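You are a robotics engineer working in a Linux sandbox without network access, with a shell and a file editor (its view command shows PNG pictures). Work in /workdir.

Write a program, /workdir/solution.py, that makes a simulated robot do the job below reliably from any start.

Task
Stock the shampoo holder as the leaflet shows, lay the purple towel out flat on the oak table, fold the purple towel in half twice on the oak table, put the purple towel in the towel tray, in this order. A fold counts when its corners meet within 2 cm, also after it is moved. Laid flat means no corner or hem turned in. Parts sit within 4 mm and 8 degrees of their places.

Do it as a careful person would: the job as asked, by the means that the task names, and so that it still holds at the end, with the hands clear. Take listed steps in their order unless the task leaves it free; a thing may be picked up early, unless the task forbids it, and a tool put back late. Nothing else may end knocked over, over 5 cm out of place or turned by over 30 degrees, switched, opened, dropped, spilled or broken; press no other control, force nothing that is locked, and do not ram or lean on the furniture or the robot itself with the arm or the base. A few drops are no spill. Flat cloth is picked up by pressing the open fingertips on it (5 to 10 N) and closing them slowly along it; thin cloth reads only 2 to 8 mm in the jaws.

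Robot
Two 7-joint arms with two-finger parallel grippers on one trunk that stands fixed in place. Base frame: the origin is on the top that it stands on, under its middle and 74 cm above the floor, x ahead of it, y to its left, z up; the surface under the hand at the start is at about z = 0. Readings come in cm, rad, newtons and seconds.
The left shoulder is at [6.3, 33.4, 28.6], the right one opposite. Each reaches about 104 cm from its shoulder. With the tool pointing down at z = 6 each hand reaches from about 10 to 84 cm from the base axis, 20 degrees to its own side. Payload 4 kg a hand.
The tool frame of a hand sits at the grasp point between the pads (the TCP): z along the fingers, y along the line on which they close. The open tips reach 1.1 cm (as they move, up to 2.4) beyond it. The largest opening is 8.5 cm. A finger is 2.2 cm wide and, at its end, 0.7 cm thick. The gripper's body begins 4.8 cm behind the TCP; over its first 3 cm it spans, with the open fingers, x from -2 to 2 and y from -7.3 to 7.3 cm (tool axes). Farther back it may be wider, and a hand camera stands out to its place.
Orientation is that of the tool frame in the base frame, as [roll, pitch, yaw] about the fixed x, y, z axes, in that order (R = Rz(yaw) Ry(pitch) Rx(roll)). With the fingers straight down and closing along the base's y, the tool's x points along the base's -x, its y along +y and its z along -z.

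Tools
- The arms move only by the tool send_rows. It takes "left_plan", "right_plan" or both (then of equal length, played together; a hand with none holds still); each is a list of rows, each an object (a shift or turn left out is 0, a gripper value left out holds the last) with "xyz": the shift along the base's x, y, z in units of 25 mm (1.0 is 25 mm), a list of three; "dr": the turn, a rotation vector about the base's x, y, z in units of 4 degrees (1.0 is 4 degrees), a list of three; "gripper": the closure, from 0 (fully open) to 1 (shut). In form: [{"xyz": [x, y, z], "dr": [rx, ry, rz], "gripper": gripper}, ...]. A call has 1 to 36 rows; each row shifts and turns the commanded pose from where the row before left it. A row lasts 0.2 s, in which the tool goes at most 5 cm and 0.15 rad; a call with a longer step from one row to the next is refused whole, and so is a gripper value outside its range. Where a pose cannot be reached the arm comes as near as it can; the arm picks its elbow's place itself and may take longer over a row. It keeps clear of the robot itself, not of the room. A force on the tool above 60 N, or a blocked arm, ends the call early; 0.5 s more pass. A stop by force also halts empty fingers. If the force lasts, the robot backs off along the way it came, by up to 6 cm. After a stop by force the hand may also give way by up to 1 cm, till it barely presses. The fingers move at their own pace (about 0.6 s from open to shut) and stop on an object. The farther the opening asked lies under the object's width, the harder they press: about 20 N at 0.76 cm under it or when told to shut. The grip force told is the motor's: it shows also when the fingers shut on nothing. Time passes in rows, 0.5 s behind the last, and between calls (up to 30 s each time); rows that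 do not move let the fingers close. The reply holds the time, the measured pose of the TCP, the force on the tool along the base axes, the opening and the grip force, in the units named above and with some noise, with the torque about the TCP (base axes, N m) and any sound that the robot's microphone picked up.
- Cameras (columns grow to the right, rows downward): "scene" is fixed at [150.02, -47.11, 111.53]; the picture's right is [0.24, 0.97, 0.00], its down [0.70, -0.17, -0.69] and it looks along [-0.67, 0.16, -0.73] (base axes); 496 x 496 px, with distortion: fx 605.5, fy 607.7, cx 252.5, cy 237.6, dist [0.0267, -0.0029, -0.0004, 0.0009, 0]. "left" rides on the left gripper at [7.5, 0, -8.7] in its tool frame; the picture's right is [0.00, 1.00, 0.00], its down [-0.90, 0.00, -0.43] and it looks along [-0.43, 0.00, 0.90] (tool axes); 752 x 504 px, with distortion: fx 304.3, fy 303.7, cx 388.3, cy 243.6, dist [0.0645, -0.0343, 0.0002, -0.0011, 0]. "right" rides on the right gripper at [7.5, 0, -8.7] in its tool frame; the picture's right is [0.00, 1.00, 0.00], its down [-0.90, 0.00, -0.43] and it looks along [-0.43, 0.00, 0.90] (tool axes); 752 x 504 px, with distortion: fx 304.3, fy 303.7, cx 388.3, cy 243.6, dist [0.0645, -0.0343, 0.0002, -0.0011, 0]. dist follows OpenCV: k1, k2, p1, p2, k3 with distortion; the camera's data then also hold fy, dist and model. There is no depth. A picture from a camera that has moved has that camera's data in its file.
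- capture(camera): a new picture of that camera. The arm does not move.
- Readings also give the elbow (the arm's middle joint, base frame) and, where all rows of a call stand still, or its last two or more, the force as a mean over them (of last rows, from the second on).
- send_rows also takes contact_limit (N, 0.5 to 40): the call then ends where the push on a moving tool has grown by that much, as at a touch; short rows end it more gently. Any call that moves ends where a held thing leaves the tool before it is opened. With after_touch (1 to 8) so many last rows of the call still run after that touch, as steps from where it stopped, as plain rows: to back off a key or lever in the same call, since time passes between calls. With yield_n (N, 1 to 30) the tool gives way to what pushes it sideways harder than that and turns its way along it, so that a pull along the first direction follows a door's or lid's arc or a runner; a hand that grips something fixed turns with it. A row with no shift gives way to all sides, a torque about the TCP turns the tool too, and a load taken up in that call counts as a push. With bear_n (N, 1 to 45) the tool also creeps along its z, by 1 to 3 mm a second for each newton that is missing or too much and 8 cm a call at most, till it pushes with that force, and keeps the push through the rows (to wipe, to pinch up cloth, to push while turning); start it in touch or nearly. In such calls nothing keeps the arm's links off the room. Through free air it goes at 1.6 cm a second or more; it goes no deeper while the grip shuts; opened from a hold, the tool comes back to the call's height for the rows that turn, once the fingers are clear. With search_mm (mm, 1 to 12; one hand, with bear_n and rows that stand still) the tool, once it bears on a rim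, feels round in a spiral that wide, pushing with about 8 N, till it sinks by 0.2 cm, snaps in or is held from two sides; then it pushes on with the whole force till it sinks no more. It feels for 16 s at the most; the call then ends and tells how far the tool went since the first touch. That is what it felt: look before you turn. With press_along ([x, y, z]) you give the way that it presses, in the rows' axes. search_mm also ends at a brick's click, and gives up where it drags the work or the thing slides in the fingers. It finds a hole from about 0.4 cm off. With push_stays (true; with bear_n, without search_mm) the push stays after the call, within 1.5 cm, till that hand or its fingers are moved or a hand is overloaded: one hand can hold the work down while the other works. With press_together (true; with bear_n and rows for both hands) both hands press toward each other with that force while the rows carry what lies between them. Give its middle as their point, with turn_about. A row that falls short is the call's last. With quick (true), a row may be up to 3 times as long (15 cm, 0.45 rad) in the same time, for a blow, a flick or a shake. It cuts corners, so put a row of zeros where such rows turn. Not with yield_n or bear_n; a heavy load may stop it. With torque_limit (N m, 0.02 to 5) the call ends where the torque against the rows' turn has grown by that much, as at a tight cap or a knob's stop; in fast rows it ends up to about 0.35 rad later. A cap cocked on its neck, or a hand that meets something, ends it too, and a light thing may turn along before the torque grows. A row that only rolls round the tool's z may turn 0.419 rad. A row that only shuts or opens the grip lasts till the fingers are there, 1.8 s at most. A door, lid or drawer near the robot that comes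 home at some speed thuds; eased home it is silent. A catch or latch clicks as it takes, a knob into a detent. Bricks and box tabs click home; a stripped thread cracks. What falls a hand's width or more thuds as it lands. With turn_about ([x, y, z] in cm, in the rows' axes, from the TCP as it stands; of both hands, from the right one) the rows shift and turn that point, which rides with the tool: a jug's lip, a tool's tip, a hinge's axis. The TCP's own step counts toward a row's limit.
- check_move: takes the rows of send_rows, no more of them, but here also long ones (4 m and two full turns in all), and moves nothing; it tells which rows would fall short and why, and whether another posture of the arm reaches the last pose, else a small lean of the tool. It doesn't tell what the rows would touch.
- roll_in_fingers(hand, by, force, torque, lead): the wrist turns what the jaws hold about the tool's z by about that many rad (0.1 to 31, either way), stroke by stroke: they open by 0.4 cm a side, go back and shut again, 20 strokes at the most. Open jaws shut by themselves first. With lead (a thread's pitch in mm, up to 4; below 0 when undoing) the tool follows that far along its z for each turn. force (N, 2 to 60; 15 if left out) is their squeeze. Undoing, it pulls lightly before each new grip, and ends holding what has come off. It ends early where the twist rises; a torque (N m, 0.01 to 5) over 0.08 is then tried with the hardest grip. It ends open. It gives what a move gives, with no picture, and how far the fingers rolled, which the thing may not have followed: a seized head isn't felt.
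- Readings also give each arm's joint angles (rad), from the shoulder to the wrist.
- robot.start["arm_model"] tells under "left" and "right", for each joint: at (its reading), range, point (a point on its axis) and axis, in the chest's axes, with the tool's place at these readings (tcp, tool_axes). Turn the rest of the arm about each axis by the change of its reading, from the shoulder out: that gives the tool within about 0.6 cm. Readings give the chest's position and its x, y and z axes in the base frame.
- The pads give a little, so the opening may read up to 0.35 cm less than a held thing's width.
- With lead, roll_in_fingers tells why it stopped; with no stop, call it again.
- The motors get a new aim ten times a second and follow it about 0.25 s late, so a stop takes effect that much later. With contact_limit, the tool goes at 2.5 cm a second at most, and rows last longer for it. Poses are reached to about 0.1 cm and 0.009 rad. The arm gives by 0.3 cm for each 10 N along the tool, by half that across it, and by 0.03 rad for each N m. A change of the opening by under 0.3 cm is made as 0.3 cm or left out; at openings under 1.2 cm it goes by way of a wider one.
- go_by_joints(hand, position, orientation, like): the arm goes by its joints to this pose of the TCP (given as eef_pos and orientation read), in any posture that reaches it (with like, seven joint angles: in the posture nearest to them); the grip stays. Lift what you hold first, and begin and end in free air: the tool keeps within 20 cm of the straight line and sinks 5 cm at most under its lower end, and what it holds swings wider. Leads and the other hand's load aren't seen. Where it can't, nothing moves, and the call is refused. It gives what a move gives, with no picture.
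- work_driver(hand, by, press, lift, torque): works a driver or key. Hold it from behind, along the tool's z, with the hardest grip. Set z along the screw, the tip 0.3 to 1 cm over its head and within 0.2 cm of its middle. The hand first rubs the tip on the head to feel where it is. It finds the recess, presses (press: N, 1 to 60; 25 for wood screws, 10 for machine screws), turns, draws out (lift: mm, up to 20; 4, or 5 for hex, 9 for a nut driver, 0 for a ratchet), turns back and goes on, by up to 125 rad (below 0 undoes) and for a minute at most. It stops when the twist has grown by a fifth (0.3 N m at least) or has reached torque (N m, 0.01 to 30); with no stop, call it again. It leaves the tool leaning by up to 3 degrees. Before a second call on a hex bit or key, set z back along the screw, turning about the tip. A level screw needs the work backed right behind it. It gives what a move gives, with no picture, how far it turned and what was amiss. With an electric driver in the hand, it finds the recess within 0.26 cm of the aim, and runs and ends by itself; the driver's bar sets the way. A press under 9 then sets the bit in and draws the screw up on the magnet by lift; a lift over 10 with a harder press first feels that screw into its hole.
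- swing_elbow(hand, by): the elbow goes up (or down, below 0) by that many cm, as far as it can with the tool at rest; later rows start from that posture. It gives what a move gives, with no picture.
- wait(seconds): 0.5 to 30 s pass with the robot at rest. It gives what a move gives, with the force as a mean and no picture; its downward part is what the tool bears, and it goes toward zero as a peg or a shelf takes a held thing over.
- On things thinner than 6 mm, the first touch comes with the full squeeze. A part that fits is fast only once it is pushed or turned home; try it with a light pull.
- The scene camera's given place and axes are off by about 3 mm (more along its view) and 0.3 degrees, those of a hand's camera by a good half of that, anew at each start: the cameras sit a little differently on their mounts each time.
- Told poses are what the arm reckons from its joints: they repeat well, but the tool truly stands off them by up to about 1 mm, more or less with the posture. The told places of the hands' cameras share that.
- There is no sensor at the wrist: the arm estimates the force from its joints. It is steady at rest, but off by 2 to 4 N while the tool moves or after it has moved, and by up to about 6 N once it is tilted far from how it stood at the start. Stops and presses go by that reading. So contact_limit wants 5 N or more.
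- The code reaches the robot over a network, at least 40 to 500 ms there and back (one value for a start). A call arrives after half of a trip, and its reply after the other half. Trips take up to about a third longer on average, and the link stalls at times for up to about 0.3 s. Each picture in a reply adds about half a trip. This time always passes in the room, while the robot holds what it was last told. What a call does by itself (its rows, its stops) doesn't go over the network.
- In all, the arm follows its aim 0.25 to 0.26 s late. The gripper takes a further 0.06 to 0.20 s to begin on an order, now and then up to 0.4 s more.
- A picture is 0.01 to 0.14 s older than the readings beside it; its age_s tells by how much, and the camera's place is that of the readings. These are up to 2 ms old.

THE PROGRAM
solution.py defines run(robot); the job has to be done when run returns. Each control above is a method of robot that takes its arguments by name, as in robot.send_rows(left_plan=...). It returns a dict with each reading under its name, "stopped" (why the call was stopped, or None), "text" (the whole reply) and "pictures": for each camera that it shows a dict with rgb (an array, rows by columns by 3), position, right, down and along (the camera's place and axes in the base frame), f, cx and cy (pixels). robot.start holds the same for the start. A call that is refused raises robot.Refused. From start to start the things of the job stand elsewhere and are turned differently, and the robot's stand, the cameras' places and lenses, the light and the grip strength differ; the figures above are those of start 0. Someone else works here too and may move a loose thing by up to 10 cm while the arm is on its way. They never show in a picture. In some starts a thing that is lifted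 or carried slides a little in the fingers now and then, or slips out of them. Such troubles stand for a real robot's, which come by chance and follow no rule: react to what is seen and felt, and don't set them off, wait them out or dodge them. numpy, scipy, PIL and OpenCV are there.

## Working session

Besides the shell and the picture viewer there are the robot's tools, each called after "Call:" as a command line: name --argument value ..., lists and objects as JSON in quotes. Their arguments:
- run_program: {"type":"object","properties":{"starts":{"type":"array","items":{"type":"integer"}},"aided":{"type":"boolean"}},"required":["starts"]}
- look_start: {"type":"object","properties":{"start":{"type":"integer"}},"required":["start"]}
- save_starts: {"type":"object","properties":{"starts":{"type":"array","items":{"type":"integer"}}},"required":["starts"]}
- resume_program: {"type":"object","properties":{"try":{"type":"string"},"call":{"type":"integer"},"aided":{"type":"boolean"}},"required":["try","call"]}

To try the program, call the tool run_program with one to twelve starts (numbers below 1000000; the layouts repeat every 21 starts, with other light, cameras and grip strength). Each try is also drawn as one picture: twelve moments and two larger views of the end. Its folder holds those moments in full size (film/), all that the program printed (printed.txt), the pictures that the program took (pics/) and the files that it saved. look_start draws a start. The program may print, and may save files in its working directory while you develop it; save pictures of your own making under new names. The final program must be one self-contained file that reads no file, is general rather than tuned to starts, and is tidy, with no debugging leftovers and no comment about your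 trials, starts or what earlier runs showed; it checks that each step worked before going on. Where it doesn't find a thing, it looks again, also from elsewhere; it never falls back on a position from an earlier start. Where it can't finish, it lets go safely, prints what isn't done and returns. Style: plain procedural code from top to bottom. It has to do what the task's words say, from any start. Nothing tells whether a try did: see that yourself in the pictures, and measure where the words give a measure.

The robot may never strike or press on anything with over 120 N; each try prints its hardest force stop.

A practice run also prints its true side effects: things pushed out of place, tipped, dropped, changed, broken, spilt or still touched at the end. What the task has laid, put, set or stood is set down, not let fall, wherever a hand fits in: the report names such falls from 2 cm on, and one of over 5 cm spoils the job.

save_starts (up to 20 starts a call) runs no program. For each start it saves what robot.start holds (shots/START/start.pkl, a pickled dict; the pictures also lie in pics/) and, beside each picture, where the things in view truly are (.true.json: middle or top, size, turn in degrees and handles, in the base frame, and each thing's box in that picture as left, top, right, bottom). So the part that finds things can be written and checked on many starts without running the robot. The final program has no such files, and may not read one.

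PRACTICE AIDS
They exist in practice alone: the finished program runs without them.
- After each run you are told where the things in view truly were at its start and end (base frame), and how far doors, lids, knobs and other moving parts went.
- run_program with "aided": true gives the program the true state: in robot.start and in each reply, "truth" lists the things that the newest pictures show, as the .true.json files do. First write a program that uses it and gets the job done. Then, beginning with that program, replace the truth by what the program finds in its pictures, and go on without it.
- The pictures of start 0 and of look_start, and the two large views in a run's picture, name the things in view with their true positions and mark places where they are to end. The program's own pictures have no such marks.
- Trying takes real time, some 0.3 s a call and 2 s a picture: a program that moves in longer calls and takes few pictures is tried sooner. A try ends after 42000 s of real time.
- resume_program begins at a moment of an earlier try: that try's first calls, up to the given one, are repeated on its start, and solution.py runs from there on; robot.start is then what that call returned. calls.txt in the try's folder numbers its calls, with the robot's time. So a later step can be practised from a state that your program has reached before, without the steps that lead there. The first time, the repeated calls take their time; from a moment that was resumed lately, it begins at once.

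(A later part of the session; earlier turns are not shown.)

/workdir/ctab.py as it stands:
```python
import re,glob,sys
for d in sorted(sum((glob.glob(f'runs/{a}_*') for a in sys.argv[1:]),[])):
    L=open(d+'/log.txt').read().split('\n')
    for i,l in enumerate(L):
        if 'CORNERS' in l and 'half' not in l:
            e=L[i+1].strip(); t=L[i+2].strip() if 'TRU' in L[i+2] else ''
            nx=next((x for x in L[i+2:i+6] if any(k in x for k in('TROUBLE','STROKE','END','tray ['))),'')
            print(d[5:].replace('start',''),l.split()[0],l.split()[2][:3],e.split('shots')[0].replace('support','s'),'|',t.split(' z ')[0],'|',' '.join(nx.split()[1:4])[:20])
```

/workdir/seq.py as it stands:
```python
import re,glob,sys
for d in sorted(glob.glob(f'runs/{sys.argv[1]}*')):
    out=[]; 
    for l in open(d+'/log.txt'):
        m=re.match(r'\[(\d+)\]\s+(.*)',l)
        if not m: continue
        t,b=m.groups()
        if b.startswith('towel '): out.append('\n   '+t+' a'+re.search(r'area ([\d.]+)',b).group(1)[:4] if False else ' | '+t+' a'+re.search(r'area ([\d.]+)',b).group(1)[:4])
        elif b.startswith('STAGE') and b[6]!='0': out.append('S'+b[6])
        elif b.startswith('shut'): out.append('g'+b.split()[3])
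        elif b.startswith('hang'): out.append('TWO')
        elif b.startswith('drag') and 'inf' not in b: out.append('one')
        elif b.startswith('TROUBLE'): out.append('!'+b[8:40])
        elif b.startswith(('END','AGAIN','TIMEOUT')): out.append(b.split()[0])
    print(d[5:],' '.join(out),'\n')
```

Call:
run_program --starts '[153,166,182,149,172,176,178,179,180,181,184,188]' --aided true

```text
start 153: the program ran to its end; ended at 1471 s after 722 calls; force stops 0; side effects: none; picture: runs/058_start153/film.png
truly, at the start (base frame, cm): shampoo holder middle [56.6, -16.7, 1.5], turned -129.0 degrees; small shampoo bottle middle [83.9, -24.4, 5.8], turned 129.0 degrees; small rinse bottle middle [46.7, -34.1, 5.8], turned -75.0 degrees; scalp tonic bottle middle [76.5, -29.5, 5.8], turned -37.0 degrees; small mask tub middle [62.8, -33.1, 2.1], turned -77.0 degrees; scalp brush middle [74.3, -39.1, 2.4], turned -149.0 degrees; purple towel middle [66.2, 6.5, 2.1], its own corners [[69.6, 7.5, 0.3], [74.8, 0.0, 3.2], [72.4, -1.0, 4.5], [49.1, 8.1, 0.7]], 29% lying open; oak table top [49.8, 4.0, 0.0], turned 90.0 degrees; towel tray top [68.0, 40.5, 0.5], turned 90.0 degrees; shampoo holder leaflet middle [31.5, -19.6, 13.3], turned 90.0 degrees
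truly, at the end (base frame, cm): shampoo holder middle [56.6, -16.7, 1.5], turned -129.0 degrees; small shampoo bottle middle [63.1, -14.3, 6.6], turned 38.0 degrees; small rinse bottle middle [59.5, -19.0, 6.6], turned -90.0 degrees; scalp tonic bottle middle [55.7, -23.6, 6.6], turned -22.0 degrees; small mask tub middle [56.9, -11.8, 2.9], turned 178.0 degrees; scalp brush middle [51.9, -17.8, 3.2], turned 137.0 degrees; purple towel middle [29.3, 46.6, 1.4], its own corners [[20.5, 48.1, 0.3], [22.6, 45.3, 0.3], [23.1, 46.0, 0.3], [22.1, 40.2, 0.3]], 29% lying open; oak table top [49.8, 4.0, 0.0], turned 90.0 degrees; towel tray top [68.0, 40.5, 0.5], turned 90.0 degrees; towel tray middle [68.0, 40.5, 1.1], turned 90.0 degrees

start 166: the program ran to its end; ended at 1496 s after 763 calls; force stops 0; side effects: none; picture: runs/058_start166/film.png
truly, at the start (base frame, cm): shampoo holder middle [60.0, -21.4, 1.5], turned 177.0 degrees; small shampoo bottle middle [76.0, -16.2, 5.8], turned -100.0 degrees; small rinse bottle middle [74.4, -27.2, 5.8], turned 44.0 degrees; scalp tonic bottle middle [67.9, 0.2, 5.8], turned 43.0 degrees; small mask tub middle [69.7, -39.3, 2.1], turned 120.0 degrees; scalp brush middle [85.6, -22.8, 2.4], turned -139.0 degrees; purple towel middle [63.3, 19.8, 2.1], its own corners [[66.5, 21.6, 0.3], [73.1, 15.6, 2.9], [71.1, 14.3, 4.4], [46.1, 16.3, 0.8]], 29% lying open; oak table top [54.8, 14.0, 0.0], turned 90.0 degrees; towel tray top [73.0, 50.5, 0.5], turned 90.0 degrees; shampoo holder leaflet middle [37.0, -15.0, 13.3], turned 87.0 degrees
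truly, at the end (base frame, cm): shampoo holder middle [60.0, -21.4, 1.5], turned 177.0 degrees; small shampoo bottle middle [65.7, -25.2, 6.6], turned -55.0 degrees; small rinse bottle middle [59.8, -24.9, 6.6], turned 59.0 degrees; scalp tonic bottle middle [53.8, -24.5, 6.6], turned 12.0 degrees; small mask tub middle [64.0, -18.7, 2.9], turned 15.0 degrees; scalp brush middle [56.1, -18.4, 3.2], turned 101.0 degrees; purple towel middle [35.0, 34.8, 0.4], its own corners [[48.1, 13.0, 0.4], [21.6, 13.2, 0.3], [25.7, 56.2, 0.3], [49.0, 56.2, 1.1]], 98% lying open; oak table top [54.8, 14.0, 0.0], turned 90.0 degrees; towel tray top [73.0, 50.5, 0.5], turned 90.0 degrees; shampoo holder leaflet middle [37.0, -15.0, 13.3], turned 87.0 degrees; towel tray middle [73.0, 50.5, 1.1], turned 90.0 degrees

start 182: the program ran to its end; ended at 1457 s after 654 calls; force stops 0; side effects: none; picture: runs/058_start182/film.png
truly, at the start (base frame, cm): shampoo holder middle [49.3, -36.4, 1.5], turned -130.0 degrees; small shampoo bottle middle [46.3, -20.5, 5.8], turned -17.0 degrees; small rinse bottle middle [56.7, -19.2, 5.8], turned 105.0 degrees; scalp tonic bottle middle [69.3, -34.8, 5.8], turned 162.0 degrees; small mask tub middle [63.7, -25.8, 2.1], turned -153.0 degrees; scalp brush middle [76.0, -29.7, 2.4], turned 150.0 degrees; purple towel middle [30.8, -12.0, 2.2], its own corners [[32.0, -9.1, 0.3], [40.9, -9.1, 2.9], [40.0, -10.5, 4.4], [20.3, -26.2, 0.8]], 30% lying open; oak table top [28.8, -22.1, 0.0], turned 135.0 degrees; towel tray top [15.9, 16.6, 0.5], turned 135.0 degrees; shampoo holder leaflet middle [34.2, -57.1, 13.3], turned 124.0 degrees; towel tray middle [15.9, 16.6, 1.1], turned 135.0 degrees
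truly, at the end (base frame, cm): shampoo holder middle [49.2, -36.7, 1.5], turned -130.0 degrees; small shampoo bottle middle [55.9, -34.4, 6.6], turned -46.0 degrees; small rinse bottle middle [51.9, -39.0, 6.6], turned 106.0 degrees; scalp tonic bottle middle [48.1, -43.6, 6.6], turned -179.0 degrees; small mask tub middle [49.6, -31.8, 2.9], turned 56.0 degrees; scalp brush middle [44.4, -37.7, 3.2], turned -74.0 degrees; purple towel middle [30.4, -5.0, 0.7], its own corners [[7.4, -13.8, 1.9], [28.5, -28.0, 1.3], [51.0, 8.2, 0.3], [37.6, 13.3, 0.3]], 72% lying open; oak table top [28.8, -22.1, 0.0], turned 135.0 degrees; towel tray top [15.9, 16.6, 0.5], turned 135.0 degrees; towel tray middle [15.9, 16.6, 1.1], turned 135.0 degrees

start 149: the program ran to its end; ended at 1451 s after 707 calls; force stops 0; side effects: none; picture: runs/058_start149/film.png
truly, at the start (base frame, cm): shampoo holder middle [57.8, -24.8, 1.5], turned -141.0 degrees; small shampoo bottle middle [62.6, -3.7, 5.8], turned 175.0 degrees; small rinse bottle middle [73.7, -34.7, 5.8], turned -20.0 degrees; scalp tonic bottle middle [49.6, 1.6, 5.8], turned -165.0 degrees; small mask tub middle [75.1, -11.6, 2.1], turned 146.0 degrees; scalp brush middle [75.5, -25.8, 2.4], turned 100.0 degrees; purple towel middle [59.7, 17.1, 2.2], its own corners [[63.6, 16.7, 0.3], [65.7, 8.3, 2.5], [63.6, 8.0, 3.9], [42.9, 22.4, 0.7]], 29% lying open; oak table top [49.8, 19.0, 0.0], turned 90.0 degrees; towel tray top [68.0, 55.5, 0.5], turned 90.0 degrees; shampoo holder leaflet middle [33.6, -8.6, 13.3], turned 92.0 degrees
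truly, at the end (base frame, cm): shampoo holder middle [57.8, -24.8, 1.5], turned -141.0 degrees; small shampoo bottle middle [64.6, -23.8, 6.6], turned 160.0 degrees; small rinse bottle middle [60.1, -27.5, 6.6], turned -4.0 degrees; scalp tonic bottle middle [55.4, -31.3, 6.6], turned -120.0 degrees; small mask tub middle [58.9, -20.1, 2.9], turned 71.0 degrees; scalp brush middle [52.9, -25.1, 3.2], turned 40.0 degrees; purple towel middle [29.5, 40.4, 1.1], its own corners [[30.1, 29.4, 0.3], [30.5, 15.2, 0.3], [36.5, 55.0, 0.5], [24.8, 64.3, 0.3]], 51% lying open; oak table top [49.8, 19.0, 0.0], turned 90.0 degrees; towel tray top [68.0, 55.5, 0.5], turned 90.0 degrees; shampoo holder leaflet middle [33.6, -8.6, 13.3], turned 92.0 degrees

start 172: the program ran to its end; ended at 1369 s after 704 calls; force stops 0; side effects: none; picture: runs/058_start172/film.png
truly, at the start (base frame, cm): shampoo holder middle [53.7, -43.1, 1.5], turned 114.0 degrees; small shampoo bottle middle [71.2, -50.9, 5.8], turned 157.0 degrees; small rinse bottle middle [64.2, -29.4, 5.8], turned 90.0 degrees; scalp tonic bottle middle [49.0, -19.5, 5.8], turned 161.0 degrees; small mask tub middle [74.5, -29.3, 2.1], turned 27.0 degrees; scalp brush middle [87.2, -35.2, 2.4], turned -8.0 degrees; purple towel middle [31.1, -8.4, 2.2], its own corners [[32.5, -5.5, 0.3], [42.4, -7.3, 1.8], [40.6, -9.4, 3.8], [17.7, -20.4, 0.8]], 28% lying open; oak table top [28.8, -22.1, 0.0], turned 135.0 degrees; towel tray top [15.9, 16.6, 0.5], turned 135.0 degrees; shampoo holder leaflet middle [34.4, -55.6, 13.3], turned 136.0 degrees
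truly, at the end (base frame, cm): shampoo holder middle [53.7, -43.1, 1.5], turned 114.0 degrees; small shampoo bottle middle [53.0, -50.1, 6.6], turned -113.0 degrees; small rinse bottle middle [50.5, -44.7, 6.6], turned 150.0 degrees; scalp tonic bottle middle [48.0, -39.2, 6.6], turned -154.0 degrees; small mask tub middle [58.1, -45.4, 2.9], turned 177.0 degrees; scalp brush middle [54.8, -38.3, 3.2], turned -158.0 degrees; purple towel middle [16.0, 18.0, 1.6], its own corners [[27.1, 21.4, 2.6], [27.8, 23.0, 1.9], [27.9, 23.0, 1.3], [27.2, 21.3, 0.7]], 26% lying open; oak table top [28.8, -22.1, 0.0], turned 135.0 degrees; towel tray top [15.9, 16.6, 0.5], turned 135.0 degrees; towel tray middle [15.9, 16.6, 1.1], turned 135.0 degrees; shampoo holder leaflet middle [34.4, -55.6, 13.3], turned 136.0 degrees

start 176: the program ran to its end; ended at 1458 s after 799 calls; force stops 0; side effects: none; picture: runs/058_start176/film.png
truly, at the start (base frame, cm): shampoo holder middle [49.6, -29.7, 1.5], turned -79.0 degrees; small shampoo bottle middle [80.9, -43.6, 5.8], turned 7.0 degrees; small rinse bottle middle [75.0, -50.2, 5.8], turned -126.0 degrees; scalp tonic bottle middle [66.7, -37.0, 5.8], turned 169.0 degrees; small mask tub middle [74.8, -21.6, 2.1], turned -6.0 degrees; scalp brush middle [65.1, -24.4, 2.4], turned 51.0 degrees; purple towel middle [61.4, 1.9, 2.1], its own corners [[64.5, 2.7, 0.3], [70.1, -4.0, 2.2], [68.1, -4.8, 5.0], [44.0, -0.8, 0.8]], 31% lying open; oak table top [49.8, 4.0, 0.0], turned 90.0 degrees; towel tray top [68.0, 40.5, 0.5], turned 90.0 degrees; towel tray middle [68.0, 40.5, 1.1], turned 90.0 degrees
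truly, at the end (base frame, cm): shampoo holder middle [49.6, -29.7, 1.5], turned -79.0 degrees; small shampoo bottle middle [51.9, -23.2, 6.6], turned -39.0 degrees; small rinse bottle middle [53.0, -28.9, 6.6], turned -36.0 degrees; scalp tonic bottle middle [54.1, -34.8, 6.6], turned 80.0 degrees; small mask tub middle [46.0, -26.3, 2.9], turned 68.0 degrees; scalp brush middle [47.5, -34.0, 3.2], turned 10.0 degrees; purple towel middle [30.1, 36.1, 0.3], its own corners [[16.4, 57.2, 1.2], [42.8, 58.4, 0.5], [43.4, 14.6, 0.3], [17.3, 13.9, 1.3]], 100% lying open; oak table top [49.8, 4.0, 0.0], turned 90.0 degrees; towel tray top [68.0, 40.5, 0.5], turned 90.0 degrees; shampoo holder leaflet middle [26.6, -28.5, 13.3], turned 90.0 degrees

start 178: the program ran to its end; ended at 1492 s after 674 calls; force stops 0; side effects: none; picture: runs/058_start178/film.png
truly, at the start (base frame, cm): shampoo holder middle [50.8, -27.5, 1.5], turned 178.0 degrees; small shampoo bottle middle [71.0, -54.4, 5.8], turned 102.0 degrees; small rinse bottle middle [71.0, -37.8, 5.8], turned -63.0 degrees; scalp tonic bottle middle [85.0, -29.6, 5.8], turned -78.0 degrees; small mask tub middle [63.1, -14.8, 2.1], turned -160.0 degrees; scalp brush middle [70.9, -27.8, 2.4], turned -139.0 degrees; purple towel middle [64.5, 3.7, 2.1], its own corners [[68.3, 3.8, 0.3], [71.1, -4.7, 3.2], [68.5, -5.1, 4.4], [47.8, 8.6, 0.7]], 29% lying open; oak table top [49.8, -1.0, 0.0], turned 90.0 degrees; towel tray top [68.0, 35.5, 0.5], turned 90.0 degrees; towel tray middle [68.0, 35.5, 1.1], turned 90.0 degrees; shampoo holder leaflet middle [29.1, -20.1, 13.3], turned 91.0 degrees
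truly, at the end (base frame, cm): shampoo holder middle [50.8, -27.5, 1.5], turned 178.0 degrees; small shampoo bottle middle [56.7, -31.3, 6.6], turned 178.0 degrees; small rinse bottle middle [50.6, -31.1, 6.6], turned -3.0 degrees; scalp tonic bottle middle [44.7, -30.8, 6.6], turned -124.0 degrees; small mask tub middle [54.9, -24.8, 2.9], turned 49.0 degrees; scalp brush middle [47.1, -24.4, 3.2], turned 101.0 degrees; purple towel middle [39.1, 33.2, 0.6], its own corners [[46.9, 54.9, 1.7], [46.7, 54.1, 0.4], [43.7, 10.7, 0.9], [44.2, 12.0, 1.4]], 51% lying open; oak table top [49.8, -1.0, 0.0], turned 90.0 degrees; towel tray top [68.0, 35.5, 0.5], turned 90.0 degrees; towel tray middle [68.0, 35.5, 1.1], turned 90.0 degrees; shampoo holder leaflet middle [29.1, -20.1, 13.3], turned 91.0 degrees

start 179: the program ran to its end; ended at 1474 s after 636 calls; force stops 0; side effects: none; picture: runs/058_start179/film.png
truly, at the start (base frame, cm): shampoo holder middle [59.5, -30.2, 1.5], turned -149.0 degrees; small shampoo bottle middle [66.3, -5.4, 5.8], turned -154.0 degrees; small rinse bottle middle [53.6, -2.2, 5.8], turned 33.0 degrees; scalp tonic bottle middle [77.1, -24.8, 5.8], turned -65.0 degrees; small mask tub middle [76.9, -13.8, 2.1], turned -24.0 degrees; scalp brush middle [78.8, -37.4, 2.4], turned 57.0 degrees; purple towel middle [60.2, 8.9, 2.1], its own corners [[63.6, 9.1, 0.3], [66.8, 1.3, 3.3], [64.2, 0.2, 4.4], [43.1, 13.9, 0.8]], 30% lying open; oak table top [49.8, 9.0, 0.0], turned 90.0 degrees; towel tray top [68.0, 45.5, 0.5], turned 90.0 degrees; shampoo holder leaflet middle [26.8, -11.4, 13.3], turned 93.0 degrees
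truly, at the end (base frame, cm): shampoo holder middle [58.7, -30.1, 1.5], turned -150.0 degrees; small shampoo bottle middle [65.7, -30.2, 6.6], turned 174.0 degrees; small rinse bottle middle [60.4, -33.2, 6.6], turned 65.0 degrees; scalp tonic bottle middle [55.3, -36.2, 6.6], turned -5.0 degrees; small mask tub middle [60.9, -25.6, 2.9], turned -159.0 degrees; scalp brush middle [54.1, -29.4, 3.2], turned -63.0 degrees; purple towel middle [54.8, 6.5, 0.3], its own corners [[67.1, 28.9, 1.1], [40.7, 27.5, 0.3], [43.2, -16.3, 0.3], [69.4, -14.3, 1.3]], 100% lying open; towel tray top [68.0, 45.5, 0.5], turned 90.0 degrees; towel tray middle [68.0, 45.5, 1.1], turned 90.0 degrees; shampoo holder leaflet middle [26.8, -11.4, 13.3], turned 93.0 degrees

start 180: the program ran to its end; ended at 1404 s after 668 calls; force stops 0; side effects: none; picture: runs/058_start180/film.png
truly, at the start (base frame, cm): shampoo holder middle [49.7, -35.6, 1.5], turned -96.0 degrees; small shampoo bottle middle [50.4, -16.1, 5.8], turned -6.0 degrees; small rinse bottle middle [67.3, -37.8, 5.8], turned -93.0 degrees; scalp tonic bottle middle [86.1, -24.5, 5.8], turned 149.0 degrees; small mask tub middle [67.5, -27.4, 2.1], turned 160.0 degrees; scalp brush middle [62.9, -52.2, 2.4], turned -82.0 degrees; purple towel middle [61.7, -3.5, 2.1], its own corners [[64.2, -1.7, 0.3], [71.9, -8.1, 1.2], [70.1, -8.3, 4.8], [45.5, -8.7, 0.7]], 29% lying open; oak table top [49.7, -1.0, 0.0], turned 90.0 degrees; towel tray top [68.0, 35.5, 0.5], turned 90.0 degrees; shampoo holder leaflet middle [28.3, -25.3, 13.3], turned 96.0 degrees; towel tray middle [68.0, 35.5, 1.1], turned 90.0 degrees
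truly, at the end (base frame, cm): shampoo holder middle [49.7, -35.6, 1.5], turned -96.0 degrees; small shampoo bottle middle [54.0, -30.1, 6.6], turned -21.0 degrees; small rinse bottle middle [53.2, -36.1, 6.6], turned -48.0 degrees; scalp tonic bottle middle [52.6, -41.9, 6.6], turned -167.0 degrees; small mask tub middle [47.3, -31.5, 2.9], turned 70.0 degrees; scalp brush middle [46.3, -39.3, 3.2], turned 68.0 degrees; purple towel middle [67.7, 35.4, 1.7], its own corners [[77.9, 29.0, 0.7], [78.8, 29.7, 1.6], [77.9, 28.9, 1.8], [77.6, 29.4, 2.4]], 25% lying open; oak table top [49.7, -1.0, 0.0], turned 90.0 degrees; towel tray top [68.0, 35.5, 0.5], turned 90.0 degrees; shampoo holder leaflet middle [28.3, -25.3, 13.3], turned 96.0 degrees

start 181: the program ran to its end; ended at 1481 s after 745 calls; force stops 0; side effects: none; picture: runs/058_start181/film.png
truly, at the start (base frame, cm): shampoo holder middle [51.8, -18.1, 1.5], turned -31.0 degrees; small shampoo bottle middle [74.7, -21.3, 5.8], turned 55.0 degrees; small rinse bottle middle [65.0, -33.8, 5.8], turned 133.0 degrees; scalp tonic bottle middle [58.0, -1.1, 5.8], turned -32.0 degrees; small mask tub middle [67.5, -46.6, 2.1], turned -95.0 degrees; scalp brush middle [70.4, -10.6, 2.4], turned 153.0 degrees; purple towel middle [61.2, 14.9, 2.1], its own corners [[64.0, 16.2, 0.3], [70.8, 10.0, 1.8], [69.2, 9.5, 4.8], [44.6, 10.6, 0.7]], 30% lying open; oak table top [49.8, 9.0, 0.0], turned 90.0 degrees; towel tray top [68.0, 45.5, 0.5], turned 90.0 degrees; shampoo holder leaflet middle [26.7, -9.9, 13.3], turned 97.0 degrees
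truly, at the end (base frame, cm): shampoo holder middle [51.8, -18.1, 1.5], turned -31.0 degrees; small shampoo bottle middle [48.6, -12.0, 6.6], turned -63.0 degrees; small rinse bottle middle [53.7, -15.0, 6.6], turned -107.0 degrees; scalp tonic bottle middle [58.7, -18.2, 6.6], turned 118.0 degrees; small mask tub middle [46.9, -18.6, 2.9], turned -50.0 degrees; scalp brush middle [53.6, -22.6, 3.2], turned -132.0 degrees; purple towel middle [26.3, 39.5, 0.6], its own corners [[33.0, 59.9, 0.8], [32.2, 61.2, 0.3], [34.3, 18.8, 0.3], [28.9, 17.6, 1.0]], 53% lying open; oak table top [49.8, 9.0, 0.0], turned 90.0 degrees; towel tray top [68.0, 45.5, 0.5], turned 90.0 degrees; shampoo holder leaflet middle [26.7, -9.9, 13.3], turned 97.0 degrees

start 184: the program ran to its end; ended at 1302 s after 639 calls; force stops 0; side effects: none; picture: runs/058_start184/film.png
truly, at the start (base frame, cm): shampoo holder middle [46.1, -33.5, 1.5], turned -36.0 degrees; small shampoo bottle middle [79.8, -48.6, 5.8], turned 54.0 degrees; small rinse bottle middle [63.6, -35.4, 5.8], turned 128.0 degrees; scalp tonic bottle middle [59.6, -20.9, 5.8], turned 178.0 degrees; small mask tub middle [73.2, -22.8, 2.1], turned -41.0 degrees; scalp brush middle [79.0, -38.9, 2.4], turned -123.0 degrees; purple towel middle [37.6, -15.7, 2.2], its own corners [[38.6, -12.7, 0.3], [48.3, -13.3, 1.7], [47.3, -15.5, 4.7], [25.8, -28.4, 0.8]], 28% lying open; oak table top [28.8, -22.1, 0.0], turned 135.0 degrees; towel tray top [15.9, 16.6, 0.5], turned 135.0 degrees; shampoo holder leaflet middle [34.2, -59.5, 13.3], turned 129.0 degrees
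truly, at the end (base frame, cm): shampoo holder middle [46.1, -33.5, 1.5], turned -36.0 degrees; small shampoo bottle middle [43.3, -27.0, 6.6], turned 99.0 degrees; small rinse bottle middle [48.2, -30.5, 6.6], turned -127.0 degrees; scalp tonic bottle middle [52.9, -34.1, 6.6], turned -92.0 degrees; small mask tub middle [41.3, -33.6, 2.9], turned -131.0 degrees; scalp brush middle [47.5, -38.3, 3.2], turned -33.0 degrees; purple towel middle [14.5, 17.3, 1.7], its own corners [[26.0, 22.0, 1.5], [26.5, 21.3, 0.7], [25.0, 20.9, 2.6], [25.7, 21.6, 2.0]], 25% lying open; towel tray top [15.9, 16.6, 0.5], turned 135.0 degrees; shampoo holder leaflet middle [34.2, -59.5, 13.3], turned 129.0 degrees

start 188: the program ran to its end; ended at 1473 s after 678 calls; force stops 0; side effects: none; picture: runs/058_start188/film.png
truly, at the start (base frame, cm): shampoo holder middle [58.6, -42.7, 1.5], turned 135.0 degrees; small shampoo bottle middle [80.1, -30.1, 5.8], turned -129.0 degrees; small rinse bottle middle [43.5, -26.6, 5.8], turned -66.0 degrees; scalp tonic bottle middle [73.2, -46.7, 5.8], turned -53.0 degrees; small mask tub middle [70.5, -33.2, 2.1], turned 116.0 degrees; scalp brush middle [57.6, -14.3, 2.4], turned 43.0 degrees; purple towel middle [38.8, -11.8, 2.0], its own corners [[40.5, -9.1, 0.3], [49.1, -11.0, 2.8], [48.2, -11.7, 4.3], [25.8, -23.4, 0.8]], 30% lying open; oak table top [28.8, -22.1, 0.0], turned 135.0 degrees; shampoo holder leaflet middle [37.4, -58.8, 13.3], turned 118.0 degrees
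truly, at the end (base frame, cm): shampoo holder middle [58.6, -42.7, 1.5], turned 135.0 degrees; small shampoo bottle middle [60.2, -49.6, 6.6], turned 78.0 degrees; small rinse bottle middle [55.9, -45.3, 6.6], turned 45.0 degrees; scalp tonic bottle middle [51.8, -41.0, 6.6], turned -70.0 degrees; small mask tub middle [63.3, -43.6, 2.9], turned -64.0 degrees; scalp brush middle [57.8, -37.7, 3.2], turned -170.0 degrees; purple towel middle [47.0, -4.1, 0.7], its own corners [[67.0, -13.4, 0.3], [66.4, -15.4, 0.9], [36.5, 15.1, 0.3], [35.2, 15.6, 0.5]], 51% lying open; oak table top [28.8, -22.1, 0.0], turned 135.0 degrees; towel tray middle [15.9, 16.6, 1.1], turned 135.0 degrees
```

```bash
cd /workdir; python3 seq.py 058 | cut -c1-1500; python3 ctab.py 058 | head -90
```

```text
058_start149  | 251 a0.29 one g0.61  | 292 a0.48 g0.46 g0.42 TWO  | 344 a0.41 g0.72 g0.61 TWO  | 394 a0.44 g0.68 g0.61 TWO  | 447 a0.44 one g0.42  | 478 a0.38 one g0.46  | 509 a0.60 g0.46 g0.42 TWO  | 560 a0.76 g0.3 g0.61 TWO  | 612 a0.92 g0.57 g0.27 TWO  | 665 a0.98 S1 g0.57 g0.27  | 710 a0.49 S2 g0.72  | 732 a0.24 S3 g1.52  | 800 a0.23 S4 g0.84  | 826 a0.25 S4 END AGAIN  | 872 a0.27 one g0.61  | 904 a0.25 one g0.76  | 932 a0.27 one g0.72  | 963 a0.37 one g0.61  | 992 a0.37 one g0.46  | 1022 a0.50 g0.3 g0.46 TWO  | 1076 a0.43 g0.65 g0.72 TWO  | 1136 a0.62 g0.42 g0.42 TWO  | 1192 a0.76 one g0.42  | 1221 a0.57 g0.34 g0.61 TWO  | 1276 a0.63 g0.46 g0.49 TWO  | 1334 a0.75 g0.42 g0.46 TWO  | 1386 a0.50 one g0.34  | 1421 a0.49 one g0.34 TIMEOUT 

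058_start153  | 257 a0.29 one g0.51  | 292 a0.53 g0.72 g0.57 TWO  | 351 a0.40 g0.6 g0.48 TWO  | 410 a0.39 one g0.36  | 445 a0.45 g0.27 g0.81 TWO  | 502 a0.92 g0.27 g1.11 TWO  | 555 a0.93 g0.33 g1.17 TWO  | 610 a0.93 g0.6 g1.17 TWO  | 666 a0.92 g0.33 g1.11 TWO  | 723 a0.92 g0.27 g1.2 TWO  | 779 a0.92 g0.27 g1.17 TWO  | 838 a0.92 g0.39 g0.6 TWO  | 893 a1.0 g0.6 g0.39 TWO  | 947 a1.01 S1 g0.27 g0.39  | 998 a0.51 S2 g0.72  | 1024 a0.26 S3 !the corners do not meet  | 1055 a0.27 one g0.63  | 1094 a0.3 one g0.87  | 1131 a0.47 g0.63 g0.63 TWO  | 1186 a0.62 g0.39 g0.57 TWO  | 1243 a1.01 S1 g0.27 g0.39  | 1294 a0.50 S2 g0.72  | 1322 a0.25 S3 g1.59  | 1383 a0.23 S4 g1.05  | 1404 a0.25 S4 !the corners do not meet  | 1439 a0.27 one g0.72 TIMEOUT 

058_start166  | 235 a0.30 one g0.41  | 269 a0.50 g0.32 g0.35 TWO  | 342 a0.99 g0.35 g0.43 TWO  | 385 a0.95 g0.65 g0.32 TWO  | 434 a1.00 S1 g0.43 g0.43  | 481 a0.50 S2 g0.81  | 509 a0.25 S3 g1.76  | 573 a0.21 S4 g1.16  | 600 a0.25 S4 !the corners do not meet  | 643 a0.27 one g0.73  | 676 a0.33 one g0.43  | 721 a0.42 g0.49 g0.41 TWO  | 774 a0.74 g0.43 g0.43 TWO  | 829 a1.02 S1 g0.35 g0.41  | 874 a0.51 S2 g0.84  | 903 a0.26 S3 !the corners do not meet  | 934 a0.27 one g0.73  | 964 a0.33 one g0.41  | 998 a0.65 g0.43 g0.43 TWO  | 1048 a0.67 g0.41 g0.43 TWO  | 1103 a1.02 S1 g0.32 g0.32  | 1151 a0.50 S2 g0.68  | 1174 a0.25 S3 g1.81  | 1237 a0.24 S4 g1.0  | 1264 a0.26 S4  | 1314 a0.26 S4 !the corners do not meet  | 1347 a0.28 one g0.76  | 1378 a0.24 one g0.49  | 1405 a0.46 g0.57 g0.57 TWO  | 1454 a0.77 g0.43 g0.32 TWO TIMEOUT 

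058_start172  | 240 a0.30 one g0.44  | 302 a0.54 g0.47 g0.39 TWO  | 356 a0.81 g0.44 g0.44 TWO  | 404 a1.01 S1 g0.44 g0.29  | 446 a0.50 S2 g0.99  | 491 a0.25 S3 g1.87  | 578 a0.22 S4 g0.96  | 608 a0.25 S4  | 658 a0.25 S4 END AGAIN  | 710 a0.27 one g0.83  | 742 a0.28 one g0.88  | 774 a0.26 one g0.88  | 806 a0.31 one g0.44  | 841 a0.46 g0.88 g0.65 TWO  | 889 a0.66 g0.65 g0.47 TWO  | 935 a0.98 g0.31 g0.31 TWO  | 982 a1.01 S1 g0.44 g0.44  | 1028 a0.51 S2 g0.81  | 1051 a0.25 S3 g1.85  | 1134 a0.24 S4 g1.04  | 1162 a0.25 S4  | 1222 a0.26 S4  | 1279 a0.26 S4  | 1335 a0.26 S4 END 

058_start176 !the right hand did not arrive [[  | 400 a0.31 one g0.65  | 450 a0.54 g0.43 g0.53 TWO  | 507 a0.78 g0.29 g0.65 TWO  | 557 a0.96 g0.43 g0.31 TWO  | 610 a1.00 S1 g0.43 g0.55  | 653 a0.49 S2 g0.79  | 676 a0.25 S3 g1.75  | 741 a0.24 S4 g1.01  | 768 a0.27 S4 !the corners do not meet  | 805 a0.29 one g0.72  | 839 a0.3 one g0.43  | 868 a0.33 one g0.65  | 897 a0.42 g0.6 g0.67 TWO  | 948 a0.51 g0.65 g0.91 TWO  | 1008 a0.83 g0.65 g0.43 TWO  | 1058 a1.01 S1 g0.31 g0.31  | 1107 a0.51 S2 g1.32  | 1130 a0.25 S3 g2.21  | 1194 a0.24 S4 g0.96  | 1222 a0.25 S4  | 1264 a0.25 S4 !the corners do not meet  | 1299 a0.27 one g1.2  | 1332 a0.35 one g0.43  | 1362 a0.53 g0.43 g0.65 TWO  | 1420 a0.76 g0.43 g0.48 TWO TIMEOUT 

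058_start178  | 339 a0.30 one g0.64  | 391 a0.56 g0.48 g0.64 TWO  | 455 a0.74 g0.72 g0.4 TWO  | 516 a1.00 S1 g0.4 g0.44  | 574 a0.50 S2 g0.75  | 602 a0.25 S3 !the corners do not meet  | 638 a0.27 one g0.68  | 673 a0.27 one g0.6  | 707 a0.39 one g0.29  | 745 a0.52 g0.44 g0.75 TWO  | 810 a0.61 g0.48 g0.29 TWO  | 868 a0.46 g0.72 g0.29 TWO  | 925 a0.41 one g0.29  | 963 a0.58 g0.48 g0.44 TWO  | 1024 a0.98 S1 g0.44 g0.44  | 1078 a0.49 S2 g0.68  | 1106 a0.25 S3 g1.72  | 1182 a0.22 S4 g1.04  | 1209 a0.25 S4 !the corners do not meet  | 1257 a0.26 one g1.12  | 1292 a0.24 one g0.23  | 1324 a0.40 g0.48 g0.4 TWO  | 1381 a0.95 g0.4 g0.4 TWO  | 1445 a1.01 S1 g0.6 g0.64 TIMEOUT 

058_start179  | 340 a0.32 one g0.38  | 388 a0.63 g0.45 g0.45 TWO  | 445 a0.81 g0.48 g0.45 TWO  | 493 a1.01 S1 g0.38 g0.26  | 540 a0.50 S2 g0.8  | 588 a0.25 S3 !the corners do not meet  | 631 a0.26 one g0.77  | 687 a0.26 one g0.48  | 741 a0.38 one g1.09  | 794 a0.47 g0.67 g0.7 TWO  | 848 a0.67 g0.45 g0.38 TWO  | 898 a1.02 S1 g0.26 g0.29  | 943 a0.51 S2 g0.96  | 987 a0.25 S3 !the left hand did not arrive  | 1059 a0.25 S3 g1.54  | 1155 a0.25 S4 g0.99  | 1184 a0.27 S4 !the corners do not meet  | 1230 a0.29 one g0.45  | 1273 a0.38 one g0.38  | 1328 a0.43 g0.48 g0.77 TWO  | 1380 a0.63 g0.38 g0.77 TWO  | 1433 a0.91 g0.29 g0.32 TWO TIMEOUT 

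058_start180  | 273 a0.29 one g0.48  | 321 a0.49 g0.85 g0.51 TWO  | 380 a0.75 g0.48 g0.44 TWO  | 439 a1.01 S1 g0.51 g0.44  | 496 a0.51 S2 g0.82  | 525 a0.25 S3 !the corners do not meet  | 561 a0.27 one g0.75  | 597 a0.40 g0.68 g0.61 TWO  | 655 a0.6 g1.22 g0.41 TWO  | 711 a0.79 g0.31 g0.44 TWO  | 769 a1.01 S1 g0.44 g0.48  | 824 a0.51 S2 g0.85  | 851 a0.25 S3 !the corners do not meet  | 886 a0.26 one g0.68  | 920 a0.25 one g0.71  | 954 a0.37 one g0.44  | 990 a0.38 one g0.31  | 1024 a0.47 g0.82 g0.61 TWO  | 1079 a0.62 g0.48 g0.44 TWO  | 1134 a1.01 S1 g0.37 g0.48  | 1186 a0.5 S2 g0.82  | 1213 a0.25 S3 g1.84  | 1282 a0.22 S4 g1.33  | 1307 a0.25 S4  | 1360 a0.25 S4 END 

058_start181  | 242 a0.31 one g0.43  | 274 a0.56 g0.7 g0.35 TWO  | 331 a1.02 S1 g0.31 g0.35  | 379 a0.51 S2 g0.7  | 403 a0.26 S3 g2.18  | 464 a0.24 S4 g1.17  | 490 a0.25 S4 !the corners do not meet  | 527 a0.27 one g1.36  | 560 a0.26 one g0.82  | 596 a0.29 one g1.36  | 626 a0.34 one g0.43  | 657 a0.45 g0.59 g0.51 TWO  | 709 a0.38 one g0.39  | 739 a0.57 g0.43 g0.27 TWO  | 798 a1.01 g0.43 g0.66 TWO  | 849 a1.01 S1 g0.27 g0.62  | 896 a0.51 S2 g0.7  | 922 a0.25 S3 !the corners do not meet  | 951 a0.27 one g0.62  | 982 a0.47 g0.31 g0.47 TWO  | 1048 a0.76 g0.43 g0.66 TWO  | 1094 a0.94 g0.31 g0.31 TWO  | 1154 a1.02 S1 g0.74 g0.31  | 1201 a0.50 S2 g1.05  | 1230 a0.26 S3 !the corners do not meet  | 1262 a0.27 one g0.66  | 1294 a0.37 one g0.59  | 1324 a0.41 g0.62 g0.27 TWO  | 1378 a0.44 g0.86 g0.74 TWO  | 1437 a0.59 g0.47 g0.82 TWO TIMEOUT 

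058_start182  | 275 a0.31 one g0.45  | 330 a0.45 g0.49 g0.49 TWO  | 393 a0.52 g0.56 g0.35 TWO  | 458 a0.62 g0.32 g0.32 TWO  | 513 a0.72 one g0.84  | 574 a0.62 g0.59 g0.53 TWO  | 622 a0.74 g0.49 g0.49 TWO  | 674 a1.00 S1 g0.49 g0.63  | 732 a0.50 S2 g0.88  | 784 a0.27 S3 !the corners do not meet  | 840 a0.28 one g0.94  | 887 a0.27 one g0.88  | 936 a0.29 one g0.94  | 985 a0.29 one g0.49  | 1028 a0.46 g0.53 g0.77 TWO  | 1080 a0.71 g0.53 g0.49 TWO  | 1158 a1.01 S1 g0.38 g0.45  | 1216 a0.50 S2 g0.73  | 1258 a0.26 S3 !the corners do not meet  | 1319 a0.27 one g0.77  | 1366 a0.50 g1.15 g0.73 TWO  | 1415 a0.72 g0.45 g0.63 TWO TIMEOUT 

058_start184  | 243 a0.29 one g0.44  | 294 a0.51 g0.57 g0.32 TWO  | 341 a0.85 g0.4 g0.48 TWO  | 394 a1.01 S1 g0.44 g0.27  | 448 a0.50 S2 g0.71  | 501 a0.25 S3 g1.99  | 596 a0.23 S4 g1.01  | 626 a0.26 S4 !the corners do not meet  | 672 a0.28 one g0.97  | 708 a0.25 one g0.48  | 762 a0.40 g0.67 g0.57 TWO  | 812 a0.36 one g0.36  | 865 a0.46 g0.63 g0.44 TWO  | 920 a0.73 g0.36 g0.63 TWO  | 973 a1.01 S1 g0.44 g0.44  | 1027 a0.50 S2 g0.71  | 1078 a0.25 S3 g1.68  | 1167 a0.23 S4 g1.07  | 1196 a0.24 S4  | 1254 a0.24 S4 END 

058_start188 !the right hand did not arrive [[ !the scalp brush is no longer whe  | 355 a0.30 one g0.65  | 392 a0.48 g0.68 g0.49 TWO  | 448 a0.80 g0.42 g0.61 TWO  | 502 a1.01 S1 g0.65 g0.72  | 559 a0.50 S2 g1.29  | 587 a0.25 S3 g1.6  | 678 a0.23 S4 g0.95  | 704 a0.25 S4  | 770 a0.25 S4 END AGAIN  | 830 a0.27 one g0.95  | 865 a0.22 one g0.76  | 906 a0.40 g0.53 g0.46 TWO  | 963 a0.93 g0.3 g0.46 TWO  | 1019 a1.01 S1 g0.27 g0.3  | 1071 a0.50 S2 g0.72  | 1098 a0.25 S3 g1.63  | 1187 a0.23 S4 g1.67  | 1221 a0.26 S4 !the corners do not meet  | 1276 a0.28 one g0.57  | 1320 a0.49 g1.18 g0.53 TWO  | 1372 a0.62 g0.46 g0.46 TWO  | 1425 a1.02 S1 g0.34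 g0.46 TIMEOUT 

058_149 [746] tab EST 1.03 u   0.8   0.8   1.3   0.4 v   0.8   0.8   0.7   0.3 s 33  | TRU 1.08 u   0.8   1.1   1.4   0.4 v   0.8   0.3   0.6   0.2 | tray [67.95, 55.53,
058_149 [842] tra EST 0.91 u   0.9   1.6   1.5   0.9 v   0.8   0.2   0.2   0.1 s 23  | TRU 1.44 u   0.8   1.6   1.5   0.8 v   0.9  -0.3   0.3  -0.0 | 
058_153 [1037] tab EST 2.94 u  -0.5   0.3   1.0  -0.2 v   0.7   0.4   0.6  -2.0 s 19  | TRU 3.00 u  -0.4   0.3   0.9  -0.1 v   0.9   0.4   0.7  -2.1 | TROUBLE the corners
058_153 [1334] tab EST 1.44 u  -0.2   0.5   1.1  -0.4 v   0.8   0.3   0.5   0.2 s 40  | TRU 1.32 u  -0.3   0.4   0.9  -0.4 v   0.9   0.4   0.5   0.3 | tray [68.02, 40.61,
058_153 [1417] tra EST 1.52 u  -0.1   0.7   1.2  -0.3 v   0.7   0.0   0.1   0.2 s 2  | TRU 2.92 u  -1.8  -0.2   1.0  -0.4 v   0.7   0.3   0.0   0.2 | TROUBLE the corners
058_166 [520] tab EST 1.33 u   0.8   1.2   1.4   0.6 v   0.6   0.6   0.3  -0.6 s 33  | TRU 1.68 u  -0.1   1.3   1.5   0.6 v   0.5   0.4  -0.0  -0.9 | tray [72.84, 50.48,
058_166 [620] tra EST 1.52 u   1.2   1.2  -0.2   0.1 v   0.9   0.6   0.2   0.3 s 14  | TRU 1.43 u   0.4   1.1   1.0  -0.1 v   1.4   1.1   0.8   0.3 | TROUBLE the corners
058_166 [915] tab EST 2.99 u   0.7   1.2   1.0   1.0 v  -0.0   0.6   0.7  -2.3 s 7  | TRU 3.18 u  -0.0   1.5   1.0   0.7 v  -1.0   0.3   0.4  -2.7 | TROUBLE the corners
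058_166 [1184] tab EST 1.74 u   0.5   0.8   1.3  -0.4 v   0.6   0.3   0.1   0.3 s 54  | TRU 1.70 u   0.6   1.0   1.4  -0.3 v   0.4   0.1  -0.1  -0.0 | tray [73.01, 50.76,
058_166 [1286] tra EST 3.67 u   0.4   1.0   1.1  -1.8 v  -1.4  -1.4  -1.5   0.8 s 21  | TRU 3.92 u   0.5   1.0  -2.2   1.0 v  -1.2  -1.2   0.9  -1.4 | STROKE [2.5, -2.5]
058_166 [1327] tra EST 2.41 u  -0.5   1.2   1.3  -0.8 v   1.1  -0.0  -0.2   0.8 s 33  | TRU 2.69 u  -0.7   1.0   1.2  -1.2 v   1.1  -0.1  -0.4   0.9 | TROUBLE the corners
058_172 [512] tab EST 1.42 u  -0.1   0.2   0.8  -0.6 v   0.7   0.1   0.4   0.4 s 53  | TRU 1.56 u  -0.1   0.2   1.0  -0.6 v   0.7   0.2   0.5   0.5 | tray [16.84, 16.19,
058_172 [629] tra EST 1.75 u   1.2   0.8   0.9  -0.5 v   0.3  -0.2   0.0   0.4 s 45  | TRU 1.84 u   1.3   1.0   1.1  -0.6 v   0.4  -0.1   0.1   0.5 | STROKE [0.8, 0.0]
058_172 [681] tra EST 1.27 u   1.3   0.9   1.1   0.0 v   0.2   0.2  -0.0   0.4 s 37  | TRU 1.28 u   1.3   1.0   1.1  -0.0 v   0.4  -0.2   0.1   0.5 | 
058_172 [1073] tab EST 1.50 u   0.7   1.4   1.3  -0.1 v   0.2   0.5   0.5   0.3 s 30  | TRU 1.58 u   0.8   1.5   1.3  -0.1 v   0.2   0.4   0.3   0.2 | tray [16.15, 16.72,
058_172 [1182] tra EST 2.19 u   0.5   1.3   1.0  -0.9 v   0.3   0.1   0.1   0.4 s 29  | TRU 2.64 u   0.6   1.4   1.2  -1.2 v   0.3  -0.0   0.0   0.4 | STROKE [1.3, -0.3]
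058_172 [1240] tra EST 2.10 u   0.3   1.3   1.0  -0.8 v   0.4   0.3   0.2   0.5 s 32  | TRU 2.33 u   0.4   1.3   1.1  -1.0 v   0.5   0.2   0.1   0.4 | STROKE [1.2, -0.1]
058_172 [1297] tra EST 2.10 u  -0.2   1.3   1.0  -0.8 v   0.5   0.3   0.2   0.5 s 38  | TRU 2.28 u  -0.1   1.3   1.1  -1.0 v   0.5   0.2   0.2   0.6 | STROKE [0.9, 0.0]
058_172 [1354] tra EST 1.74 u  -0.5   1.2   1.2  -0.1 v   0.7   0.2   0.2   0.6 s 37  | TRU 1.84 u  -0.5   1.3   1.2  -0.5 v   0.7   0.2   0.1   0.5 | END T [[27.1,
058_176 [688] tab EST 1.70 u  -0.5   0.6   1.2  -0.2 v   0.5   0.1   0.2   0.5 s 47  | TRU 1.55 u  -0.6   0.5   1.0  -0.3 v   0.7   0.2   0.4   0.7 | tray [67.79, 40.82,
058_176 [784] tra EST 1.99 u   0.5   1.0   1.2  -0.7 v  -0.9  -0.9  -0.3   0.2 s 2  | TRU 2.69 u  -0.5   1.2   1.3  -0.7 v  -0.7  -1.8  -0.3   0.0 | TROUBLE the corners
058_176 [1140] tab EST 1.75 u   0.3   1.2   0.9  -0.1 v   0.4  -0.8  -0.2   0.4 s 34  | TRU 1.77 u   0.2   1.1   0.8  -0.2 v   0.6  -0.6   0.1   0.6 | tray [67.88, 40.33,
058_176 [1236] tra EST 2.00 u   1.0   1.2   1.1  -0.3 v   0.4  -1.0  -0.6   0.3 s 20  | TRU 2.14 u   1.2   1.4   1.2  -0.3 v   0.5  -1.2  -0.8   0.1 | STROKE [0.5, -0.6]
058_176 [1276] tra EST 2.27 u   0.8   1.2   1.1  -0.2 v   0.8  -1.5  -0.5   0.1 s 18  | TRU 1.71 u   1.0   1.3   1.2  -0.0 v   0.9  -0.8  -0.4  -0.0 | TROUBLE the corners
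058_178 [618] tab EST 1.58 u   0.1   1.4   1.0   0.2 v   0.2   0.4   0.7  -0.7 s 12  | TRU 1.56 u   0.2   1.4   0.9   0.2 v  -0.2   0.2   0.6  -0.8 | TROUBLE the corners
058_178 [1124] tab EST 1.41 u   0.1   1.3   1.3  -0.0 v   0.9   0.2   0.1  -0.1 s 48  | TRU 1.43 u   0.1   1.2   1.3  -0.1 v   0.8   0.0   0.0  -0.2 | tray [67.99, 35.45,
058_178 [1233] tra EST 1.79 u   0.9   1.4   1.2  -0.3 v   0.3   0.7   0.4   0.2 s 13  | TRU 1.90 u   1.2   1.4   1.1  -0.5 v   0.6  -0.2   0.1  -0.0 | TROUBLE the corners
058_179 [607] tab EST 1.73 u  -0.5   0.5   1.2   0.6 v   0.8   0.0   0.7  -0.1 s 8  | TRU 1.60 u  -0.6   0.3   1.0   0.4 v   0.9   0.4   0.9  -0.1 | TROUBLE the corners
058_179 [1005] tab EST 1.47 u   0.8   1.2   1.2  -0.1 v   0.9  -0.5  -0.5  -0.0 s 47  | TRU 1.55 u   0.7   1.2   1.2  -0.1 v   1.0  -0.3  -0.5   0.2 | tray [67.95, 45.32,
058_179 [1078] tab EST 1.53 u   0.9   1.4   1.4   0.1 v   0.9  -0.4  -0.5   0.0 s 40  | TRU 1.55 u   0.9   1.4   1.4   0.1 v   1.1  -0.2  -0.4   0.2 | tray [68.23, 45.55,
058_179 [1207] tra EST 3.11 u   0.6   1.2   0.9  -0.9 v  -0.5  -2.1  -2.2   0.3 s 21  | TRU 3.26 u   0.7   1.3  -1.0   1.0 v  -0.5  -2.1   0.3  -2.1 | TROUBLE the corners
058_180 [540] tab EST 2.80 u   0.0   1.6   0.9   0.9 v   0.7  -0.5   0.6  -2.0 s 34  | TRU 2.97 u  -0.2   1.5   0.6   0.8 v   0.9  -0.4   0.6  -1.9 | TROUBLE the corners
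058_180 [866] tab EST 2.08 u   0.0   1.0   1.1  -0.1 v  -0.4   0.4   0.2  -1.3 s 18  | TRU 2.06 u  -0.0   0.9   1.1  -0.1 v   0.3   0.7   0.5  -1.1 | TROUBLE the corners
058_180 [1227] tab EST 1.29 u   0.1   1.0   1.2   0.0 v   0.6   0.7   0.6   0.1 s 44  | TRU 1.30 u   0.0   0.8   1.0  -0.1 v   0.9   0.7   0.8   0.2 | tray [67.95, 35.68,
058_180 [1330] tra EST 1.82 u   0.3   1.3   0.5  -0.4 v   0.3  -0.5   0.4   0.0 s 55  | TRU 1.84 u   0.4   1.3   0.5  -0.5 v   0.4  -0.3   0.5   0.1 | STROKE [0.7, -0.1]
058_180 [1378] tra EST 1.21 u   0.5   1.3   0.5   0.2 v   0.2  -0.4   0.6   0.1 s 60  | TRU 1.24 u   0.6   1.5   0.6   0.3 v   0.5  -0.2   0.6   0.1 | 
058_181 [413] tab EST 1.27 u   0.2   1.1   1.3   0.3 v   0.2  -0.6   0.0   0.5 s 24  | TRU 1.22 u   0.0   1.0   0.9   0.2 v  -0.2  -1.0  -0.3  -0.1 | tray [68.31, 45.79,
058_181 [505] tra EST 1.87 u   0.6   1.3   1.0   0.4 v   0.9  -0.8  -0.2  -0.0 s 25  | TRU 1.80 u   0.5   1.2   0.6   0.1 v   1.3  -0.4   0.0   0.2 | TROUBLE the corners
058_181 [934] tab EST 1.92 u  -0.1   1.1   1.4   0.2 v   0.7   0.8   0.7  -0.8 s 40  | TRU 1.84 u  -0.4   0.8   1.2   0.0 v   0.4   0.3   0.1  -1.3 | TROUBLE the corners
058_181 [1242] tab EST 1.87 u   0.3   0.6   1.2  -0.5 v   0.4   0.3  -0.5   0.3 s 44  | TRU 1.88 u   0.1   0.4   1.2  -0.5 v  -0.1   0.1  -0.8  -0.1 | TROUBLE the corners
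058_182 [815] tab EST 3.18 u  -1.9   1.2  -0.7  -0.4 v   0.1  -0.7  -0.8  -0.2 s 3  | TRU 3.13 u   0.7  -1.9  -2.0  -0.7 v  -0.9   0.1   0.5  -0.2 | TROUBLE the corners
058_182 [1287] tab EST 0.96 u   0.6   0.9   1.3   1.2 v   0.5  -0.3  -0.2   0.2 s 9  | TRU 2.14 u   0.5   1.0   0.9  -0.4 v   0.6  -0.0  -1.5  -1.1 | TROUBLE the corners
058_184 [532] tab EST 1.55 u  -0.4  -0.3   1.1   0.1 v   0.4   0.5   0.4   0.3 s 19  | TRU 1.49 u  -0.4   0.4   1.1   0.0 v   0.4  -0.2   0.3   0.1 | 
058_184 [647] tra EST 2.15 u  -1.0   1.1   0.4   0.9 v   0.3   0.1   0.5   0.4 s 5  | TRU 2.11 u  -0.9   0.4   1.2   0.8 v   0.3  -0.8  -0.1   0.1 | TROUBLE the corners
058_184 [1106] tab EST 1.43 u   0.3   1.5   1.1   0.3 v   0.8   0.3   0.4  -0.4 s 57  | TRU 1.43 u   0.3   1.6   1.1   0.3 v   0.7   0.1   0.2  -0.6 | 
058_184 [1217] tra EST 1.95 u   1.3   1.3   0.8  -0.2 v   1.0   0.3   0.3  -0.2 s 48  | TRU 1.82 u   1.2   1.3   0.8  -0.2 v   0.8  -0.0   0.0  -0.5 | STROKE [0.7, 0.7]
058_184 [1275] tra EST 1.46 u   1.4   1.3   1.0   0.1 v   1.0   0.3   0.4   0.2 s 25  | TRU 1.55 u   1.3   1.5   1.0   0.1 v   0.8  -0.0   0.0  -0.1 | 
058_188 [610] tab EST 1.16 u   0.7   1.1   1.3   0.2 v   0.7   1.0   0.7   0.5 s 26  | TRU 1.12 u   0.4   1.2   1.2   0.2 v   0.8   1.0   0.7   0.4 | tray [16.04, 16.56,
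058_188 [730] tra EST 1.62 u   0.7   1.2   1.3  -0.3 v   0.9   0.3  -0.2  -0.4 s 35  | TRU 1.75 u   0.8   1.3   1.4  -0.3 v   0.9   0.3  -0.3  -0.5 | STROKE [0.6, 0.4]
058_188 [794] tra EST 1.28 u   0.7   1.2   1.4   0.2 v   0.9   0.3  -0.2   0.1 s 39  | TRU 1.30 u   0.8   1.3   1.5   0.2 v   0.9   0.4  -0.2  -0.0 | 
058_188 [1121] tab EST 1.47 u   1.5   0.1   1.0   0.1 v   0.3   0.6   0.2   0.6 s 27  | TRU 2.01 u   1.5   1.6   0.9   0.1 v   0.4  -0.7   0.3   0.6 | tray [15.97, 16.55,
058_188 [1246] tra EST 2.97 u   0.9   1.3   0.1  -1.0 v   0.4  -1.5  -0.7   0.4 s 26  | TRU 3.00 u   1.1   1.3   0.1  -1.1 v   0.3  -1.6  -0.7   0.3 | TROUBLE the corners
```

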